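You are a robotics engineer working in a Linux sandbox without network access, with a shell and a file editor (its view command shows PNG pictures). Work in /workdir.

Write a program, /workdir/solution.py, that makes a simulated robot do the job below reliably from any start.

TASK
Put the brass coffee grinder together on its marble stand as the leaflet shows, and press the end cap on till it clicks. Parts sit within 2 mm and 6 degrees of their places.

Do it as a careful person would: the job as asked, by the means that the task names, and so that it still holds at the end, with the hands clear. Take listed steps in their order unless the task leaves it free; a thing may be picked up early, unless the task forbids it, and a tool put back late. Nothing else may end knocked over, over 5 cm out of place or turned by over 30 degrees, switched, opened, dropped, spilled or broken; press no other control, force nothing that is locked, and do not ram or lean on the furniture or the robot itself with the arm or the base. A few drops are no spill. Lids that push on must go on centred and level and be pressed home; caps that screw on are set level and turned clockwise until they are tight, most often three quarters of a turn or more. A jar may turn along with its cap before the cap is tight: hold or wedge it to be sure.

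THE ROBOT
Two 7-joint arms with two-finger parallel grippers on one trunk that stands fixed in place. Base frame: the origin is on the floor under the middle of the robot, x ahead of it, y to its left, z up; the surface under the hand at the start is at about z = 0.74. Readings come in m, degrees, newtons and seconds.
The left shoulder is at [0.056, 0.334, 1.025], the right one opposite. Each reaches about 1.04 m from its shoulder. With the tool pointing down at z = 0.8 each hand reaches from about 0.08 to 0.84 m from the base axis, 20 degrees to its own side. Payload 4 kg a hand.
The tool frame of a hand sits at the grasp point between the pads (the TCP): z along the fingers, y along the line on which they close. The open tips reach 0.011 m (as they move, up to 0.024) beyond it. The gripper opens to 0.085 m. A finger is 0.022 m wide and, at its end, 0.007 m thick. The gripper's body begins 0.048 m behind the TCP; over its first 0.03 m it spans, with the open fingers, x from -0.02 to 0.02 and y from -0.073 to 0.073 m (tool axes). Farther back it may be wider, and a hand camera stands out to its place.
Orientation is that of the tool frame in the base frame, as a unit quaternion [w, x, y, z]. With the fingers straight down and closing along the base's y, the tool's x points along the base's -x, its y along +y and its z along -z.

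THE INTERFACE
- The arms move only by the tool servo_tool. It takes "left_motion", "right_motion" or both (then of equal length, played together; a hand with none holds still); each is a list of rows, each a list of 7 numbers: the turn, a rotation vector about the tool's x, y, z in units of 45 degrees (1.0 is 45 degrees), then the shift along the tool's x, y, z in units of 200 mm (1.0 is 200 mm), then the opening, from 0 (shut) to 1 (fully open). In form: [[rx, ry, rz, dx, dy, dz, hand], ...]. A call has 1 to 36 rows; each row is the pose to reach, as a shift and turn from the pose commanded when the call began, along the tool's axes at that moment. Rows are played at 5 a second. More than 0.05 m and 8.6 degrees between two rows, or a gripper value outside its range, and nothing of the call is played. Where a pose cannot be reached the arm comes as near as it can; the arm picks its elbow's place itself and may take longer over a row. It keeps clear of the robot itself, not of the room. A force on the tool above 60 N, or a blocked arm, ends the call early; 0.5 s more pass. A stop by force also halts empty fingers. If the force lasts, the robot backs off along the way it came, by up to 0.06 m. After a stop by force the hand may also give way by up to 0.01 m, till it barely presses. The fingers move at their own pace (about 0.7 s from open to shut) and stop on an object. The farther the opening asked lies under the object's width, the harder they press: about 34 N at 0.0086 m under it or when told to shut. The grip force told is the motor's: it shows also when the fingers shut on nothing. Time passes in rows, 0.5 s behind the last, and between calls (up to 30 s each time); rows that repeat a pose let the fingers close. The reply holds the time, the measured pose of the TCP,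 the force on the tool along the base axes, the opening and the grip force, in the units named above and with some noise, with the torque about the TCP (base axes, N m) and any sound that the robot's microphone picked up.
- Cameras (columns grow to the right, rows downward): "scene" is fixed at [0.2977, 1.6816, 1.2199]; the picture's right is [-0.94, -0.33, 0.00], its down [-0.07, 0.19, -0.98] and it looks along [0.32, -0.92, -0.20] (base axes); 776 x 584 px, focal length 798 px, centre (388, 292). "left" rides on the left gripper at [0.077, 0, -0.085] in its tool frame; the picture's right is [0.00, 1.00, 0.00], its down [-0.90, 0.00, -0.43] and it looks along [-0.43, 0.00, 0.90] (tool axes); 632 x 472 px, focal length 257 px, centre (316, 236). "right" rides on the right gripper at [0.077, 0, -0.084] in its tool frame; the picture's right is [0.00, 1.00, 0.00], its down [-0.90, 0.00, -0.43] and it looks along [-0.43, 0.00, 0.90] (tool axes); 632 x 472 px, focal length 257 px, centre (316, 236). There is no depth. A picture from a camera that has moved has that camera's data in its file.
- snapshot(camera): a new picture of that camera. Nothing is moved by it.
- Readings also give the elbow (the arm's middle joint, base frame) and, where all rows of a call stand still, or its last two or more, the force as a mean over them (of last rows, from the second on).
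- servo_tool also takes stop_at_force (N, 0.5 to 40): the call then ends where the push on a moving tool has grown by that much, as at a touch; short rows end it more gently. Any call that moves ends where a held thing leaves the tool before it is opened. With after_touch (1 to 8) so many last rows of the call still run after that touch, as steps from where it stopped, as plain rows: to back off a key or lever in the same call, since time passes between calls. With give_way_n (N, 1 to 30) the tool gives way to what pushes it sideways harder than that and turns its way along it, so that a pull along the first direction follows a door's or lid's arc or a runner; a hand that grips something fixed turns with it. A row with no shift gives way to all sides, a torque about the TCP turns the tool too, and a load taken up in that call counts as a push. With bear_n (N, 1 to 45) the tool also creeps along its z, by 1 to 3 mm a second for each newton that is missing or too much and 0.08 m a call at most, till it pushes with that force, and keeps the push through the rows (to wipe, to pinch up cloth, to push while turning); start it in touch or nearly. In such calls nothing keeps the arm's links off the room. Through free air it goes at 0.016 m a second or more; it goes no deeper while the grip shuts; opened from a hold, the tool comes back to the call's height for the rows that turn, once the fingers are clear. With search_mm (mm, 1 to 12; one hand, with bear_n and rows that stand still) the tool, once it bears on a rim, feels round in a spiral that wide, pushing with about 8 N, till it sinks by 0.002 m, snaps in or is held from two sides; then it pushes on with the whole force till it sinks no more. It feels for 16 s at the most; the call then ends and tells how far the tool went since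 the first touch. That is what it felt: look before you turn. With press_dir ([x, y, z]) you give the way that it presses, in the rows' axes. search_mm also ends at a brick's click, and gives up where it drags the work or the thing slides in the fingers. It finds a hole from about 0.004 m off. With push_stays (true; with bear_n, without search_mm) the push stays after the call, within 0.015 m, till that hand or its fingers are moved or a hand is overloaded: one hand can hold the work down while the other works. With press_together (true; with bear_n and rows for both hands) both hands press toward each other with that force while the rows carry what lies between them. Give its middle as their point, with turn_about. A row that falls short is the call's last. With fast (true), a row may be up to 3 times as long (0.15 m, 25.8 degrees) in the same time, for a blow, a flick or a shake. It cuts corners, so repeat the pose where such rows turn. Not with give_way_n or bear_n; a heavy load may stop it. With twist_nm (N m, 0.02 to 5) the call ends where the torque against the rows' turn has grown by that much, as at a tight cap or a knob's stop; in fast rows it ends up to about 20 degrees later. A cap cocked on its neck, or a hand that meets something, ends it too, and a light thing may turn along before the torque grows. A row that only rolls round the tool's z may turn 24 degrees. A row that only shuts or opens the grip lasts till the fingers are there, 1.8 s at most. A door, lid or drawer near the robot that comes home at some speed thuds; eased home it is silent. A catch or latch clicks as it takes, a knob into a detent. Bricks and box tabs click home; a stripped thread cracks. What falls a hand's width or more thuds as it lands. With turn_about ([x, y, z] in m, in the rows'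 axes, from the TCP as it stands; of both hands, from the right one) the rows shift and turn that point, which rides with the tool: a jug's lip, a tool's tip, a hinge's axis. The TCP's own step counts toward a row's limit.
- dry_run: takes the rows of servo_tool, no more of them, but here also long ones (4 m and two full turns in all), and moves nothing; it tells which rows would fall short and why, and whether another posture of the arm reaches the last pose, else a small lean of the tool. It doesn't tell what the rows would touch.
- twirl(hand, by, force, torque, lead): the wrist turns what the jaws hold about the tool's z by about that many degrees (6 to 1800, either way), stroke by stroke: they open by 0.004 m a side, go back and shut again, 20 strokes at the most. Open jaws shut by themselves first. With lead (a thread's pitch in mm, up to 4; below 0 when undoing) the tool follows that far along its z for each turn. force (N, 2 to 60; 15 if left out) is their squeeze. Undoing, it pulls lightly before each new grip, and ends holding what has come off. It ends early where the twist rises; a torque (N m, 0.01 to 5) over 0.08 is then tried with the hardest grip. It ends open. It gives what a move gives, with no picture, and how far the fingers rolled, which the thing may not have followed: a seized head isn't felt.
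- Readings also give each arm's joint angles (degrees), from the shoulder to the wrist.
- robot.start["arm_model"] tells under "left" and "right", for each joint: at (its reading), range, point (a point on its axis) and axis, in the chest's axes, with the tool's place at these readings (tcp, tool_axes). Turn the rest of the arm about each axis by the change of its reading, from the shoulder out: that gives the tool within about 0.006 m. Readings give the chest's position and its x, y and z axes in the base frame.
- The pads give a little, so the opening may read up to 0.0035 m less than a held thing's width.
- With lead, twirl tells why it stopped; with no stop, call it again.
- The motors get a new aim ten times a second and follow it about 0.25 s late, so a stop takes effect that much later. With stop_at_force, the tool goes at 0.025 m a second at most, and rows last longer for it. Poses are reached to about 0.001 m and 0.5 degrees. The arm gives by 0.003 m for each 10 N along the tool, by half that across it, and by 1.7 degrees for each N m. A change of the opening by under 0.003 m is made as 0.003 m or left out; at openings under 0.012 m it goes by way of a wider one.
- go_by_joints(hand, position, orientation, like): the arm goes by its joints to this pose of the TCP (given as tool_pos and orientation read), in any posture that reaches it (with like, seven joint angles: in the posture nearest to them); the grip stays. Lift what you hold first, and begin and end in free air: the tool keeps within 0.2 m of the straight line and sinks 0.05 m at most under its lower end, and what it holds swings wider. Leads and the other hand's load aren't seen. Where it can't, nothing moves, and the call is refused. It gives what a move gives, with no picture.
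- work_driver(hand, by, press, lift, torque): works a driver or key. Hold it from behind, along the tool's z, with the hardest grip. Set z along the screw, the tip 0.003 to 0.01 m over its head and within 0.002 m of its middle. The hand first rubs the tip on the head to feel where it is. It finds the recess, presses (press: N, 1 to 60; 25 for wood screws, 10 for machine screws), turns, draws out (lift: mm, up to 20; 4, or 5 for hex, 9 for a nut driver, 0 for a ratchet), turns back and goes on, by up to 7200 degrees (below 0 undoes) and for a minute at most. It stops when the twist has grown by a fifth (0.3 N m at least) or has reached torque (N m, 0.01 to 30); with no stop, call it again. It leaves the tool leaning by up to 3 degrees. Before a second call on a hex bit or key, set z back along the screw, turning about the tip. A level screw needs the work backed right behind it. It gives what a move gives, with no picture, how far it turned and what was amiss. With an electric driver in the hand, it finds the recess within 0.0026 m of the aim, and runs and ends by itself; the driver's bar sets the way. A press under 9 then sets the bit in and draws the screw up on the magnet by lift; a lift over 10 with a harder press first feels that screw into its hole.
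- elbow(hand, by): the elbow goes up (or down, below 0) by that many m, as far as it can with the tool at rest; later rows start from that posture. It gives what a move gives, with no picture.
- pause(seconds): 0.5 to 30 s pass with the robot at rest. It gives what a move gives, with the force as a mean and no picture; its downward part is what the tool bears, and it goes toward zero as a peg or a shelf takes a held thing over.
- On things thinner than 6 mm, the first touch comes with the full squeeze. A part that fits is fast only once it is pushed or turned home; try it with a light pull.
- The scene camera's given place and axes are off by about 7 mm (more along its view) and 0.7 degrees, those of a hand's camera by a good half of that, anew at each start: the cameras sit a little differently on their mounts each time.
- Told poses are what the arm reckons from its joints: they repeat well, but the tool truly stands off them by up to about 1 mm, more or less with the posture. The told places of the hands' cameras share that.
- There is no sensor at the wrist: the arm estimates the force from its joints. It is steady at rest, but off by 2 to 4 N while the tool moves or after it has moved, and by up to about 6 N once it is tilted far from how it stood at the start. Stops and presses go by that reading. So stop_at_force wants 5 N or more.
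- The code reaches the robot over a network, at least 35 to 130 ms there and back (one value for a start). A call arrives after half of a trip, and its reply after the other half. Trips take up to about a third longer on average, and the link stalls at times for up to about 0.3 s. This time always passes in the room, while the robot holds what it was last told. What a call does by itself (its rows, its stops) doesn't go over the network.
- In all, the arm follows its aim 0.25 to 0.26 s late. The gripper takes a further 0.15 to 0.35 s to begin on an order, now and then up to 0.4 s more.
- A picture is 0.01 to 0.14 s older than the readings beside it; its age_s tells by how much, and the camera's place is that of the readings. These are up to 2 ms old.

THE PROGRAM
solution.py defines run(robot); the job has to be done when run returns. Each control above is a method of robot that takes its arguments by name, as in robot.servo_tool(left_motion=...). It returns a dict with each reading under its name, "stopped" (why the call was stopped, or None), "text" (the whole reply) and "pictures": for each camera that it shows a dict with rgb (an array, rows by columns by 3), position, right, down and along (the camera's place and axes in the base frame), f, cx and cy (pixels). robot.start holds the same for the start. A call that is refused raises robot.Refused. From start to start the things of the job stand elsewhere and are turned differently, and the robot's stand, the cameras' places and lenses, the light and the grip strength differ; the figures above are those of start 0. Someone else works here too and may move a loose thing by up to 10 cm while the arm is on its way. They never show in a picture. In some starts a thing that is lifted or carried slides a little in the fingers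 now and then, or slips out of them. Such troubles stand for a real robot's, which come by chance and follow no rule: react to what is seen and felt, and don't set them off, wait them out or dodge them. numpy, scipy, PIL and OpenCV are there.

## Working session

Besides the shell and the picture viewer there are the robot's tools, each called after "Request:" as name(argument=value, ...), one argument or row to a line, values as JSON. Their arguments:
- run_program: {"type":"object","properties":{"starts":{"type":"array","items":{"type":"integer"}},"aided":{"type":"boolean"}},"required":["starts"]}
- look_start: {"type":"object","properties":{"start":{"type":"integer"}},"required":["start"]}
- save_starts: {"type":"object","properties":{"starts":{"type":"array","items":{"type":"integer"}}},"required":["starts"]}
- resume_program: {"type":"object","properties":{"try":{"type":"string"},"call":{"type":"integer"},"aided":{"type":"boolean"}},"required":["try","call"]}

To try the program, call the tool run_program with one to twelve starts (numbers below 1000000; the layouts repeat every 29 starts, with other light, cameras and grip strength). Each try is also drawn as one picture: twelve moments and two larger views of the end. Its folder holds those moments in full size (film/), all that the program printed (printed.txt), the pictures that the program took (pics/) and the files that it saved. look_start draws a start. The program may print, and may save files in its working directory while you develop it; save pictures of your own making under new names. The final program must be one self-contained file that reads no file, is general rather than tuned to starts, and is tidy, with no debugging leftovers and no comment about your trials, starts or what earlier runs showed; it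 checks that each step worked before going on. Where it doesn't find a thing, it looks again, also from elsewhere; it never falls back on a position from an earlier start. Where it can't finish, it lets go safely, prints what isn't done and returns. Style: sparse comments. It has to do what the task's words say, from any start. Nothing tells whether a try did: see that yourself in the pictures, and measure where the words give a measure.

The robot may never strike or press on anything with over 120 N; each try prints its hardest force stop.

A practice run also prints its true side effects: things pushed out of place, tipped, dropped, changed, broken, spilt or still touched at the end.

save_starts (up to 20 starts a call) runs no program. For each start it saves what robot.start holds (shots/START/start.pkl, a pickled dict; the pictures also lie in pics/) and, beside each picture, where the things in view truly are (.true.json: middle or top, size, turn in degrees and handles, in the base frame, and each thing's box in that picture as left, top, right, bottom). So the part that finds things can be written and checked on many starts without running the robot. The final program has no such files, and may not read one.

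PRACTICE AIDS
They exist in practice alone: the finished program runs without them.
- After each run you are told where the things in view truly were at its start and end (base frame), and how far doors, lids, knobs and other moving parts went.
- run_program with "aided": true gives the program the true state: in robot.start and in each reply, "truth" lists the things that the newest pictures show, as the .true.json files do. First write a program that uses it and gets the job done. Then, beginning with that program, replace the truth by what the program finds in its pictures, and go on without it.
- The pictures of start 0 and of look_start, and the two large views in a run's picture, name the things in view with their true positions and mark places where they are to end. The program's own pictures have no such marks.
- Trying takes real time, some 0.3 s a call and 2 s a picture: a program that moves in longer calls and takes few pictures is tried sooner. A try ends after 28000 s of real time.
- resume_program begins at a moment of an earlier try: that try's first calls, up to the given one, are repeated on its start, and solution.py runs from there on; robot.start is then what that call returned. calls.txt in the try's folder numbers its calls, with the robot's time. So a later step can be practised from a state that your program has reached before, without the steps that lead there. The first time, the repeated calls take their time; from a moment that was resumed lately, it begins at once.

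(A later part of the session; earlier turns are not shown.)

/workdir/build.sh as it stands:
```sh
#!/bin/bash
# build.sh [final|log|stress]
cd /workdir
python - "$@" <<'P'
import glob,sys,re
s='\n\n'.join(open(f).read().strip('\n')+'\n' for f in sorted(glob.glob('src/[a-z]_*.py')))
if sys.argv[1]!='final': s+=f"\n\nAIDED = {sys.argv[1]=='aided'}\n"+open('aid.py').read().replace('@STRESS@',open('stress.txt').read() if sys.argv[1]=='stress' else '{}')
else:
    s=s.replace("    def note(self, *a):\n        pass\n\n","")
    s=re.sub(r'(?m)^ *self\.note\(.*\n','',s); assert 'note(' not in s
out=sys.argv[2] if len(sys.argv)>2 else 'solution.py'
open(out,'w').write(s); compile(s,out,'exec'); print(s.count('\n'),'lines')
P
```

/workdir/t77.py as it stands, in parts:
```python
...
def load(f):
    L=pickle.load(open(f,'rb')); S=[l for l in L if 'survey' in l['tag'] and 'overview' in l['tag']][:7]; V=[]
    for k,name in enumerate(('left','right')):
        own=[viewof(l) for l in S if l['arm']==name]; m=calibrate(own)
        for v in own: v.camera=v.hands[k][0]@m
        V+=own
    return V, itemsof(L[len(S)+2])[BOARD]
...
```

Request:
run_program(
  starts=[4111,4113,4114,4115,4116,4117],
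  aided=true,
)

```text
start 4111: the program ran to its end; ended at 1011 s after 791 calls; force stops 0; side effects: none; picture: runs/046_start4111/film.png
truly, at the start (base frame, m): marble stand middle [0.499, 0.129, 0.764], turned 49.0 degrees; grinder cup middle [0.558, 0.446, 0.777], turned 139.0 degrees; black bearing middle [0.73, -0.277, 0.76], turned -145.0 degrees; burr spindle middle [0.67, -0.085, 0.827], turned -90.0 degrees; burr ring middle [0.681, 0.269, 0.764], turned -162.0 degrees; grinder barrel middle [0.524, -0.083, 0.783], turned -11.0 degrees; copper bearing middle [0.739, 0.177, 0.76], turned -10.0 degrees; domed lid middle [0.572, -0.18, 0.762], turned 47.0 degrees; red collar middle [0.447, 0.337, 0.744], turned 28.0 degrees; grinder crank middle [0.685, 0.407, 0.766], turned -5.0 degrees; end cap middle [0.638, -0.234, 0.761], turned 179.0 degrees; grinder board middle [0.685, 0.075, 0.753], turned -90.0 degrees
truly, at the end (base frame, m): marble stand middle [0.538, 0.131, 0.767], turned 43.0 degrees; grinder cup middle [0.538, 0.131, 0.789], turned -133.0 degrees; black bearing middle [0.538, 0.13, 0.816], turned -129.0 degrees; burr ring middle [0.538, 0.13, 0.832], turned -179.0 degrees; grinder barrel middle [0.538, 0.13, 0.869], turned 4.0 degrees; copper bearing middle [0.538, 0.13, 0.902], turned -15.0 degrees; domed lid middle [0.538, 0.13, 0.916], turned 17.0 degrees; red collar middle [0.538, 0.13, 0.931], turned 86.0 degrees; grinder crank middle [0.539, 0.098, 0.948], turned -90.0 degrees; end cap middle [0.539, 0.131, 0.958], turned 164.0 degrees
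truly, parts that move: brown mailer left inner wall turns from 90 (shut) to 0 (open) degrees: 0 at the start, 0 to 0 on the way, 0 at the end; brown mailer left wall top turns from 90 (shut) to 0 (open) degrees: 0 at the start, 0 to 0 on the way, 0 at the end; brown mailer tuck flap turns from 90 (shut) to 0 (open) degrees: -0 at the start, -0 to -0 on the way, -0 at the end; brown mailer left lid wing turns from 90 (shut) to 0 (open) degrees: 0 at the start, 0 to 0 on the way, 0 at the end
Setback: refused stray
Setback: refused stray
Setback: refused stray
Setback: refused stray
placed 10 clicked True cpu 173

start 4113: the program ran to its end; ended at 1041 s after 818 calls; force stops 0; side effects: none; picture: runs/046_start4113/film.png
truly, at the start (base frame, m): marble stand middle [0.541, 0.049, 0.763], turned -44.0 degrees; grinder cup middle [0.693, 0.377, 0.777], turned 125.0 degrees; black bearing middle [0.775, -0.236, 0.76], turned 118.0 degrees; burr spindle middle [0.72, -0.135, 0.827], turned -90.0 degrees; burr ring middle [0.749, 0.102, 0.764], turned 159.0 degrees; grinder barrel middle [0.508, -0.271, 0.762], turned -95.0 degrees; copper bearing middle [0.804, 0.266, 0.76], turned 53.0 degrees; domed lid middle [0.669, -0.202, 0.762], turned -42.0 degrees; red collar middle [0.578, 0.343, 0.756], turned 46.0 degrees; grinder crank middle [0.808, 0.356, 0.766], turned -12.0 degrees; end cap middle [0.733, -0.363, 0.761], turned -29.0 degrees; grinder board middle [0.735, 0.025, 0.753], turned -90.0 degrees; turkish delight box middle [0.814, -0.46, 0.751], turned 6.0 degrees
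truly, at the end (base frame, m): marble stand middle [0.586, 0.05, 0.767], turned -49.0 degrees; grinder cup middle [0.586, 0.05, 0.789], turned 107.0 degrees; black bearing middle [0.586, 0.05, 0.816], turned -115.0 degrees; burr ring middle [0.586, 0.05, 0.832], turned 149.0 degrees; grinder barrel middle [0.586, 0.049, 0.869], turned 104.0 degrees; copper bearing middle [0.586, 0.05, 0.902], turned 0.0 degrees; domed lid middle [0.586, 0.05, 0.916], turned -42.0 degrees; red collar middle [0.586, 0.05, 0.931], turned 81.0 degrees; grinder crank middle [0.586, 0.017, 0.948], turned -90.0 degrees; end cap middle [0.587, 0.05, 0.958], turned -14.0 degrees
truly, parts that move: brown mailer left lid wing turns from 90 (shut) to 0 (open) degrees: 0 at the start, 0 to 0 on the way, 0 at the end; brown mailer left inner wall turns from 90 (shut) to 0 (open) degrees: 0 at the start, 0 to 0 on the way, 0 at the end; brown mailer left back ear turns from 90 (shut) to 0 (open) degrees: 0 at the start, 0 to 0 on the way, 0 at the end; brown mailer tuck flap turns from 90 (shut) to 0 (open) degrees: -0 at the start, -0 to -0 on the way, -0 at the end; brown mailer lid turns from 90 (shut) to 0 (open) degrees: -0 at the start, -0 to -0 on the way, -0 at the end
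Setback: refused stray
Setback: refused stray
Setback: refused stray
Setback: refused stray
placed 10 clicked True cpu 183

start 4114: the program ran to its end; ended at 1554 s after 1176 calls; force stops 0; side effects: none; picture: runs/046_start4114/film.png
truly, at the start (base frame, m): marble stand middle [0.681, -0.022, 0.767], turned 25.0 degrees; grinder cup middle [0.774, 0.351, 0.777], turned -18.0 degrees; black bearing middle [0.757, -0.285, 0.76], turned -110.0 degrees; burr spindle middle [0.72, -0.135, 0.827], turned -90.0 degrees; burr ring middle [0.784, 0.151, 0.764], turned 66.0 degrees; grinder barrel middle [0.512, -0.282, 0.763], turned 90.0 degrees; copper bearing middle [0.783, 0.266, 0.76], turned -16.0 degrees; domed lid middle [0.572, -0.362, 0.762], turned -137.0 degrees; red collar middle [0.591, 0.089, 0.756], turned 44.0 degrees; grinder crank middle [0.551, 0.139, 0.754], turned -88.0 degrees; end cap middle [0.783, -0.203, 0.761], turned -83.0 degrees; grinder board middle [0.735, 0.025, 0.753], turned -90.0 degrees
truly, at the end (base frame, m): marble stand middle [0.681, -0.022, 0.767], turned 25.0 degrees; grinder cup middle [0.682, -0.022, 0.789], turned -94.0 degrees; black bearing middle [0.681, -0.022, 0.816], turned -97.0 degrees; burr spindle middle [0.681, -0.022, 0.884], turned -92.0 degrees; burr ring middle [0.681, -0.021, 0.832], turned 51.0 degrees; grinder barrel middle [0.682, -0.022, 0.869], turned 14.0 degrees; copper bearing middle [0.681, -0.021, 0.902], turned -31.0 degrees; domed lid middle [0.682, -0.021, 0.916], turned -136.0 degrees; red collar middle [0.681, -0.021, 0.931], turned 41.0 degrees; grinder crank middle [0.68, -0.054, 0.949], turned -91.0 degrees; grinder board middle [0.735, 0.025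, 0.753], turned -90.0 degrees; grinder leaflet middle [1.033, -0.014, 0.873], turned -86.0 degrees; turkish delight box middle [0.814, -0.46, 0.751], turned 6.0 degrees
truly, parts that move: brown mailer left lid wing turns from 90 (shut) to 0 (open) degrees: 0 at the start, 0 to 0 on the way, 0 at the end; brown mailer tuck flap turns from 90 (shut) to 0 (open) degrees: -0 at the start, -0 to -0 on the way, -0 at the end; brown mailer left back ear turns from 90 (shut) to 0 (open) degrees: 0 at the start, 0 to 0 on the way, 0 at the end; brown mailer left inner wall turns from 90 (shut) to 0 (open) degrees: 0 at the start, 0 to 0 on the way, 0 at the end; brown mailer left wall top turns from 90 (shut) to 0 (open) degrees: 0 at the start, 0 to 0 on the way, 0 at the end
Setback: refused stray
Setback: refused stray
Setback: refused stray
Setback: the fingers did not close on the crank
Setback: the fingers did not close on the end cap
Setback: refused stray
Setback: the end cap is nowhere to be seen
Setback: the end cap is nowhere to be seen
Setback: the end cap is nowhere to be seen
Setback: the end cap is nowhere to be seen
Setback: the end cap is nowhere to be seen
Setback: the end cap is nowhere to be seen
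Setback: the end cap is nowhere to be seen
Setback: the end cap is nowhere to be seen
Setback: the end cap is nowhere to be seen
Setback: the end cap is nowhere to be seen
<run_path>.Trouble: the end cap could not be fitted
placed 9 clicked False cpu 308

start 4115: the program ran to its end; ended at 2297 s after 1059 calls; force stops 0; side effects: none; picture: runs/046_start4115/film.png
truly, at the start (base frame, m): marble stand middle [0.606, 0.057, 0.767], turned -76.0 degrees; grinder cup middle [0.464, 0.214, 0.762], turned -88.0 degrees; black bearing middle [0.769, -0.295, 0.76], turned 46.0 degrees; burr spindle middle [0.67, -0.135, 0.827], turned -90.0 degrees; burr ring middle [0.636, 0.297, 0.764], turned -177.0 degrees; grinder barrel middle [0.486, -0.147, 0.771], turned 101.0 degrees; copper bearing middle [0.741, 0.261, 0.76], turned -163.0 degrees; domed lid middle [0.494, -0.286, 0.75], turned -103.0 degrees; red collar middle [0.593, 0.205, 0.756], turned -17.0 degrees; grinder crank middle [0.557, 0.288, 0.766], turned -160.0 degrees; end cap middle [0.664, -0.227, 0.761], turned 15.0 degrees; grinder board middle [0.685, 0.025, 0.753], turned -90.0 degrees
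truly, at the end (base frame, m): marble stand middle [0.606, 0.057, 0.767], turned -76.0 degrees; grinder cup middle [0.607, 0.057, 0.789], turned 145.0 degrees; black bearing middle [0.607, 0.057, 0.816], turned 75.0 degrees; burr spindle middle [0.607, 0.057, 0.884], turned -87.0 degrees; burr ring middle [0.607, 0.058, 0.832], turned 153.0 degrees; grinder barrel middle [0.87, 0.087, 0.762], turned -1.0 degrees; copper bearing middle [0.741, 0.261, 0.76], turned -163.0 degrees; domed lid middle [0.494, -0.286, 0.75], turned -103.0 degrees; red collar middle [0.593, 0.205, 0.756], turned -17.0 degrees; grinder crank middle [0.557, 0.288, 0.766], turned -160.0 degrees; end cap middle [0.664, -0.227, 0.761], turned 15.0 degrees; grinder board middle [0.685, 0.025, 0.753], turned -90.0 degrees; grinder leaflet middle [1.002, 0.084, 0.873], turned -87.0 degrees
truly, parts that move: brown mailer left inner wall turns from 90 (shut) to 0 (open) degrees: 0 at the start, 0 to 0 on the way, 0 at the end; brown mailer left wall top turns from 90 (shut) to 0 (open) degrees: 0 at the start, 0 to 0 on the way, 0 at the end; brown mailer left lid wing turns from 90 (shut) to 0 (open) degrees: 0 at the start, 0 to 0 on the way, 0 at the end; brown mailer tuck flap turns from 90 (shut) to 0 (open) degrees: -0 at the start, -0 to -0 on the way, -0 at the end
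Setback: refused stray
Setback: refused stray
Setback: the barrel slipped out of the fingers
Setback: the barrel is never where it was last seen
Setback: the barrel is never where it was last seen
Setback: the barrel is never where it was last seen
Setback: the barrel is never where it was last seen
Setback: the barrel is never where it was last seen
Setback: the barrel is never where it was last seen
Setback: the barrel is never where it was last seen
Setback: the barrel is never where it was last seen
Setback: the barrel is never where it was last seen
Setback: the barrel is never where it was last seen
Setback: the barrel is never where it was last seen
<run_path>.Trouble: the barrel could not be fitted
placed 4 clicked False cpu 761

start 4116: the program ran to its end; ended at 1117 s after 786 calls; force stops 0; side effects: none; picture: runs/046_start4116/film.png
truly, at the start (base frame, m): marble stand middle [0.547, -0.022, 0.767], turned -116.0 degrees; grinder cup middle [0.564, 0.402, 0.777], turned -157.0 degrees; black bearing middle [0.741, -0.249, 0.76], turned 94.0 degrees; burr spindle middle [0.67, -0.085, 0.827], turned -90.0 degrees; burr ring middle [0.739, 0.326, 0.764], turned 123.0 degrees; grinder barrel middle [0.467, -0.236, 0.763], turned -79.0 degrees; copper bearing middle [0.716, 0.237, 0.76], turned 110.0 degrees; domed lid middle [0.56, -0.332, 0.762], turned -17.0 degrees; red collar middle [0.658, 0.358, 0.756], turned 139.0 degrees; grinder crank middle [0.493, 0.298, 0.761], turned -141.0 degrees; end cap middle [0.672, -0.301, 0.761], turned 171.0 degrees; grinder board middle [0.685, 0.075, 0.753], turned -90.0 degrees; turkish delight box middle [0.764, -0.41, 0.751], turned 6.0 degrees
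truly, at the end (base frame, m): marble stand middle [0.547, -0.022, 0.767], turned -116.0 degrees; grinder cup middle [0.547, -0.021, 0.789], turned -171.0 degrees; black bearing middle [0.547, -0.022, 0.816], turned 140.0 degrees; burr spindle middle [0.547, -0.021, 0.884], turned -89.0 degrees; burr ring middle [0.547, -0.022, 0.832], turned 92.0 degrees; grinder barrel middle [0.907, -0.111, 0.762], turned 10.0 degrees; copper bearing middle [0.716, 0.237, 0.76], turned 110.0 degrees; domed lid middle [0.56, -0.332, 0.762], turned -17.0 degrees; red collar middle [0.658, 0.358, 0.756], turned 139.0 degrees; grinder crank middle [0.493, 0.298, 0.761], turned -141.0 degrees; end cap middle [0.672, -0.301, 0.761], turned 171.0 degrees; grinder board middle [0.685, 0.075, 0.753], turned -90.0 degrees; grinder leaflet middle [0.996, 0.033, 0.873], turned -80.0 degrees; turkish delight box middle [0.764, -0.41, 0.751], turned 6.0 degrees
truly, parts that move: brown mailer left inner wall turns from 90 (shut) to 0 (open) degrees: 0 at the start, 0 to 0 on the way, 0 at the end; brown mailer left wall top turns from 90 (shut) to 0 (open) degrees: 0 at the start, 0 to 0 on the way, 0 at the end; brown mailer left lid wing turns from 90 (shut) to 0 (open) degrees: 0 at the start, 0 to 0 on the way, 0 at the end
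Setback: refused stray
Setback: the barrel is nowhere to be seen
Setback: the barrel is nowhere to be seen
Setback: the barrel is nowhere to be seen
Setback: the barrel is nowhere to be seen
Setback: the barrel is nowhere to be seen
Setback: the barrel is nowhere to be seen
Setback: the barrel is nowhere to be seen
Setback: the barrel is nowhere to be seen
Setback: the barrel is nowhere to be seen
Setback: the barrel is nowhere to be seen
Setback: the barrel is nowhere to be seen
<run_path>.Trouble: the barrel could not be fitted
placed 4 clicked False cpu 203

start 4117: the program ran to its end; ended at 869 s after 731 calls; force stops 0; side effects: none; picture: runs/046_start4117/film.png
truly, at the start (base frame, m): marble stand middle [0.625, 0.075, 0.767], turned -90.0 degrees; grinder cup middle [0.503, 0.172, 0.772], turned -51.0 degrees; black bearing middle [0.727, -0.103, 0.76], turned -90.0 degrees; burr spindle middle [0.67, -0.085, 0.827], turned -90.0 degrees; burr ring middle [0.748, 0.157, 0.764], turned 36.0 degrees; grinder barrel middle [0.615, -0.295, 0.783], turned 174.0 degrees; copper bearing middle [0.738, 0.243, 0.76], turned 57.0 degrees; domed lid middle [0.521, 0.016, 0.762], turned 87.0 degrees; red collar middle [0.637, 0.366, 0.756], turned -93.0 degrees; grinder crank middle [0.625, 0.468, 0.766], turned 148.0 degrees; end cap middle [0.707, -0.304, 0.761], turned -10.0 degrees; grinder board middle [0.685, 0.075, 0.753], turned -90.0 degrees
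truly, at the end (base frame, m): marble stand middle [0.625, 0.075, 0.767], turned -90.0 degrees; grinder cup middle [0.626, 0.076, 0.789], turned 120.0 degrees; black bearing middle [0.626, 0.075, 0.816], turned -133.0 degrees; burr ring middle [0.625, 0.075, 0.832], turned 42.0 degrees; grinder barrel middle [0.625, 0.075, 0.869], turned 12.0 degrees; copper bearing middle [0.625, 0.075, 0.902], turned 41.0 degrees; domed lid middle [0.625, 0.076, 0.916], turned 102.0 degrees; red collar middle [0.625, 0.075, 0.931], turned -96.0 degrees; grinder crank middle [0.626, 0.043, 0.948], turned -89.0 degrees; end cap middle [0.626, 0.076, 0.958], turned 19.0 degrees
truly, parts that move: brown mailer left inner wall turns from 90 (shut) to 0 (open) degrees: 0 at the start, 0 to 0 on the way, 0 at the end; brown mailer left wall top turns from 90 (shut) to 0 (open) degrees: 0 at the start, 0 to 0 on the way, 0 at the end; brown mailer left lid wing turns from 90 (shut) to 0 (open) degrees: 0 at the start, 0 to 0 on the way, 0 at the end; brown mailer tuck flap turns from 90 (shut) to 0 (open) degrees: -0 at the start, -0 to -0 on the way, -0 at the end
Setback: refused stray
Setback: the right arm has no clear way
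Setback: the right arm has no clear way
Setback: refused stray
Setback: refused stray
Setback: refused stray
placed 10 clicked True cpu 127
```

```bash
cd /workdir; python - <<'P'
import pickle
L=pickle.load(open('runs/041_start4063/log.pkl','rb'))
print([(l['n'],l['truth']['grinder crank']['tilt']) for l in L if 'grinder crank' in l['truth'] and 'crank' in l['placed']], 'last picture',L[-1]['n'])
P
grep -E "heard|press|pushed" runs/041_start4063/notes.txt | cut -c1-150 | tail -4
echo 4114; sed -n '/STRAY end/,$p' runs/046_start4114/notes.txt | cut -c1-220 | head -9; echo 4115; sed -n '/STRAY barrel/,$p' runs/046_start4115/notes.txt | cut -c1-170 | head -44; echo 4116; sed -n '/STRAY barrel/,$p' runs/046_start4116/notes.txt | cut -c1-220 | head -10; echo 4117; grep -B5 -A3 "no clear" runs/046_start4117/notes.txt | cut -c1-160
```

```text
[(507, 5), (508, 5), (519, 5), (520, 5), (523, 5), (528, 5), (534, 5), (535, 5), (536, 5), (541, 5), (542, 5), (547, 5), (548, 5), (553, 5), (554, 5), (582, 7), (583, 7), (584, 7), (585, 7)] last picture 585
[200 273s] pushed -0.8 [-0.3 -0.9  1.6]
[578 623s] pushed -2.3 [-0.6 -0.8  3. ]
[610 646s]   reply servo_tool None [("right joints allow a turn about the tool's z of", [90.0, -290.0]), ('heard', 'snap')]
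4114
[649 761s] STRAY end cap [ 233.7 -303.5   20.3] 30 leaflet [207.5 -46.    0. ] 3
[653 772s] park right
[654 776s] TROUBLE refused stray
[659 782s] search end cap [(0.27, [639, -79, 760]), (0.3, [741, -55, 760]), (0.16, [672, -92, 761]), (0.26, [743, -125, 761]), (0.16, [705, -146, 760]), (0.22, [672, -145, 760]), (0.25, [728, -159, 760]), (0.22, [648, -1
[678 806s] search end cap [(0.35, [526, -778, 748]), (0.31, [906, -773, 749]), (0.26, [850, -777, 749]), (0.27, [938, -773, 749]), (0.23, [715, -773, 749]), (0.14, [704, -84, 761]), (0.33, [911, -508, 749]), (0.24, [639,
[696 832s] search end cap [(0.21, [802, 170, 761]), (0.19, [402, 395, 749]), (0.25, [774, -774, 749]), (0.27, [831, -776, 748]), (0.33, [790, -775, 748]), (0.31, [912, -508, 749]), (0.18, [845, 223, 760]), (0.15, [722, -
[708 852s] search end cap [(0.27, [400, 395, 749]), (0.25, [774, -774, 749]), (0.27, [831, -776, 748]), (0.33, [790, -775, 748]), (0.15, [1008, -483, 748]), (0.16, [690, 20, 791]), (0.26, [639, -79, 761]), (0.26, [912, -
[708 852s] TROUBLE the end cap is nowhere to be seen
[712 859s] search end cap [(0.3, [639, -82, 761]), (0.21, [671, -92, 761]), (0.27, [742, -125, 761]), (0.26, [727, -161, 760]), (0.22, [650, -120, 760]), (0.23, [666, -141, 760]), (0.16, [706, -150, 761]), (0.2, [701, -1
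4115
[314 387s] STRAY barrel [194.   28.1  16.5] 0 leaflet [218.7  55.2   0. ] 3
[314 387s]   refused go_by_joints it found no way there; nothing moved
[314 387s] TROUBLE go_by_joints was refused: it found no way there; nothing moved
[316 394s]   refused go_by_joints it found no way there; nothing moved
[316 394s] TROUBLE go_by_joints was refused: it found no way there; nothing moved
[317 399s]   reply servo_tool stopped in row 23 (right hand): the held thing left the tool; the commanded pose is now the measured one [("right joints allow a turn about 
[318 400s] TROUBLE the barrel slipped out of the fingers
[323 408s] search barrel [(0.88, [877, -2, 764])]
[323 408s] POSE barrel tilt 88 true 90 [-0.7  0.   0.7]
[323 408s] shove barrel right [ 0. 59.  0.] 40
[326 416s] confirm barrel 0.95 [1.9 1.3 0.7] 91
[337 432s] search barrel [(0.92, [879, 41, 764])]
[337 432s] POSE barrel tilt 88 true 90 [-1.2 -1.7  1.7]
[337 432s] shove barrel right [-29.5  51.1   0. ] 40
[340 448s] confirm barrel 0.67 [0.4 1.8 0. ] 88
[340 448s] search barrel [(0.31, [862, 19, 768]), (0.46, [887, 36, 763])]
[351 465s] search barrel [(0.85, [870, 85, 763]), (0.93, [871, 85, 763])]
[351 465s] POSE barrel tilt 89 true 90 [-2.4 -0.   1.2]
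[351 465s] shove barrel right [-29.5  51.1   0. ] 40
[354 481s] confirm barrel 0.92 [ 2.5  0.1 -0. ] 90
[365 496s] search barrel [(0.98, [867, 125, 764])]
[365 496s] POSE barrel tilt 88 true 90 [-2.9  0.4  1.5]
[365 496s] shove barrel left [-29.5 -51.1   0. ] 25
[365 496s] park right
[368 515s] confirm barrel 1.08 [ 3.2 -0.4 -0.5] 90
[377 532s] search barrel [(0.91, [868, 81, 763])]
[377 532s] POSE barrel tilt 89 true 90 [-2.5  0.5  1.3]
[377 532s] shove barrel right [-29.5  51.1   0. ] 40
[380 551s] confirm barrel 1.04 [4.  0.6 0.9] 91
[387 562s] TROUBLE the barrel is never where it was last seen
[391 565s] search barrel [(0.87, [867, 114, 764]), (0.94, [870, 114, 763])]
[391 565s] POSE barrel tilt 89 true 90 [-2.4  0.8  1.1]
[391 565s] shove barrel left [-29.5 -51.1   0. ] 40
[391 565s] park right
[396 586s] confirm barrel 1.12 [ 1.1 -0.3 -0. ] 91
[406 607s] search barrel [(0.9, [868, 70, 763])]
[406 607s] POSE barrel tilt 89 true 90 [-2.7  0.2  1.1]
[406 607s] shove barrel right [-29.5  51.1   0. ] 40
[409 625s] confirm barrel 1.05 [ 2.9 -0.3  0.8] 91
[420 640s] search barrel [(0.86, [867, 102, 764]), (0.87, [871, 101, 763])]
[420 640s] POSE barrel tilt 89 true 90 [-1.3  0.5  1.3]
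[420 640s] shove barrel left [-29.5 -51.1   0. ] 25
[420 640s] park right
[423 660s] confirm barrel 1.06 [ 0.7 -0.4 -0. ] 90
4116
[223 255s] STRAY barrel [ 185.  -289.1   27.8] 30 leaflet [196.4 -57.1   0. ] 6
[228 270s] park right
[229 274s] TROUBLE refused stray
[234 279s] search barrel []
[251 300s] search barrel [(0.94, [881, -159, 763]), (0.12, [587, -13, 803]), (0.11, [519, -6, 805])]
[251 300s] POSE barrel tilt 90 true 90 [ 0.3  0.7 -0.3]
[251 300s] shove barrel right [29.5 51.1  0. ] 40
[253 315s] confirm barrel 0.96 [0.5 1.3 0. ] 89
[262 332s] search barrel []
[278 352s] search barrel []
4117
[94 170s] plan black bearing right True 0 [ 14.  70. -25.  25.  23.  86. -10.]
[100 178s] confirm black bearing 0.8 [-0.6 -0.6 -0. ] 0
[108 186s] hold 0.52 [-0.1  0.   0.8] [ 0.1  0.2 -0. ]
[108 186s] side [0.578, 0.411]
[109 189s] park left
[110 193s] TROUBLE the right arm has no clear way
[111 197s] park left
[112 201s] TROUBLE the right arm has no clear way
[116 210s] hold 0.54 [ 0. -0.  0.] [ 0.1  0.2 -0. ]
[119 217s] POSE black bearing tilt 0 true 0 [0.  0.2 1.1]
[119 217s] plan black bearing right True 30 [ -2.  65. -25.  47.   2.  93. -44.]
```

```bash
cd /workdir; ./build.sh final; diff final_043.py solution.py; awk 'length>120' solution.py | wc -l; python -m pyflakes solution.py 2>&1 | head; grep -n -i -E "truth|open\(|pickle|debug|note\(" solution.py; cp solution.py final_047.py; rm -rf src_047; cp -r src src_047; md5sum solution.py
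```

```text
2182 lines
460a461
> LEAFLET_HALF, LEAFLET_LEAN = 0.212, spin(EY, 23)
844c845,846
<         self.clutter, self.parking, self.clicked = np.zeros((0, 3)), False, False
---
>         self.packets, self.keep_out, self.leaflet = np.zeros((0, 3)), np.zeros((0, 3)), None
>         self.parking, self.clicked = False, False
947c949
<         return np.vstack(hulls + [self.clutter])
---
>         return np.vstack(hulls + [self.packets, self.keep_out])
980c982
<     def route(self, arm, goal, posture, mind_other=True):
---
>     def route(self, arm, goal, posture, mind_other=True, room=0.012):
993c995
<             inward, margin = unit(flat(arm.chain.shoulder - tool.p)), min(0.012, gap(tool) - 3 * MM)
---
>             inward, margin = unit(flat(arm.chain.shoulder - tool.p)), min(room, gap(tool) - 3 * MM)
1037a1040,1041
>         if route is None and arm.held and not self.parking:
>             route = self.route(arm, goal, posture, room=0.004)
1237c1241
<             for across, lean, level in itertools.product(range(0, 360, 45), (0, 25, 50), levels):
---
>             for across, lean, level in itertools.product(range(0, 360, 45), (0, 25, 40, 50), levels):
1375c1379
<         self.clutter, views = grid((300, 700, 0), 20) + [0.65, 0, TABLE + 0.165], []
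---
>         self.keep_out, views = grid((300, 700, 0), 20) + [0.65, 0, TABLE + 0.165], []
1384a1389
>         self.leaflet = self.find_leaflet(views)
1388c1393,1395
<         self.clutter = self.find_clutter(views)
---
>         self.packets = self.find_packets(views)
>         wall = grid((0, 420, 130), 20) + [0.165, 0, 0.13]  # the hands keep before the board's back edge
>         self.keep_out = self.things[BOARD].to_world(wall + 0.38 * wall[:, 2:] * EX)
1399,1402c1406,1426
<     def find_clutter(self, views):
<         """Points on the leaflet, which leans back behind the board, and on coloured packets beside it."""
<         wall = grid((0, 420, 130), 20) + [0.165, 0, 0.13]
<         wall[:, 0] += 0.38 * wall[:, 2]
---
>     def find_leaflet(self, views):
>         """The leaflet leans back behind the board; its foot tells how far behind, its sides where along it."""
>         foot, options = grid((0, 120, 0), 30), []
>         sides = np.vstack([grid((0, 0, 60), 30) + [0, y, 0.075] for y in (-LEAFLET_HALF, LEAFLET_HALF)])
>         for yaw in range(-15, 16):
>             total, R = 0, spin(EZ, yaw)
>             pose = self.things[BOARD] @ Pose([0.215 + LEAFLET_HALF * abs(R[0, 1]), 0, 0], R @ LEAFLET_LEAN)
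>             for points, way, half in ((foot, EY, (48, 0, 0)), (sides, EZ, (0, 90, 0))):
>                 shifts = grid(half, 1.5, R)
>                 scores = sweep(views, pose.to_world(points), [pose.R @ way] * len(points), shifts, 1.5)
>                 total, pose = total + scores.max(), pose + shifts[scores.argmax()]
>             options.append((total, pose))
>         return best_of(options)[1]
> 
>     def by_leaflet(self, points):
>         """Whether points lie behind the leaflet or right at its face."""
>         local = self.leaflet.to_local(points)
>         return (local[..., 0] > -0.014) & (np.abs(local[..., 1]) < LEAFLET_HALF)
> 
>     def find_packets(self, views):
>         """Points on the coloured packets that lie beside the board."""
1410c1434
<         return np.vstack([self.things[BOARD].to_world(wall), tops])
---
>         return tops[~self.by_leaflet(tops)]
1412,1414c1436,1438
<     def table_grid(self):
<         """Places on and around the board."""
<         x, y = np.meshgrid(np.arange(-0.42, 0.19, 0.004), np.arange(-0.83, 0.45, 0.004), indexing="ij")
---
>     def table_grid(self, depth=0.27):
>         """Places on and around the board, up to a depth behind its middle."""
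>         x, y = np.meshgrid(np.arange(-0.42, depth, 0.004), np.arange(-0.83, 0.45, 0.004), indexing="ij")
1421c1445,1446
<         points = self.table_grid() + min(shape.height / 2, shape.radius) * EZ
---
>         points = self.table_grid() if shape in self.last_seen else self.table_grid(0.19)
>         points += min(shape.height / 2, shape.radius) * EZ
1423c1448
<         seen = np.minimum(seen, 1) * (self.table_room(points) > 0)
---
>         seen = np.minimum(seen, 1) * (self.table_room(points) > 0) * ~self.by_leaflet(points)
1431a1457
>         heat *= ~self.by_leaflet(points)
1438c1464
<         if shape in self.last_seen and np.linalg.norm(flat(self.clutter - point), axis=1).min() < 7 * MM:
---
>         if self.by_leaflet(point) or np.any(np.linalg.norm(flat(self.packets - point), axis=1) < 7 * MM):
1452c1478
<         """The ways a part can stand, lean on the board's edge or lie at a spot, in groups."""
---
>         """The ways a part can stand, lean on something or lie at a spot, in groups."""
1477a1504,1505
>         if shape in (BLACK, RING, COPPER, LID) and self.by_leaflet(spot + 0.025 * EX):
>             groups.append([resting(self.leaflet.R @ spin(EY, tilt), TABLE) for tilt in (-90, -70, 90, 110)])
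1582c1610,1613
<         return self.things[shape]
---
>         pose = self.things[shape]
>         if (self.things[BOARD].inverse() @ pose).to_world(shape.hull)[:, 0].max() > 0.167 and shape is not STAND:
>             self.keep_out = self.leaflet.to_world(grid((0, 220, 145), 8) + [-2 * MM, 0, 0.148])
>         return pose
0
python3.13: No module named pyflakes
1255fe1f339ca9c4badd37217cb759e7  solution.py
```

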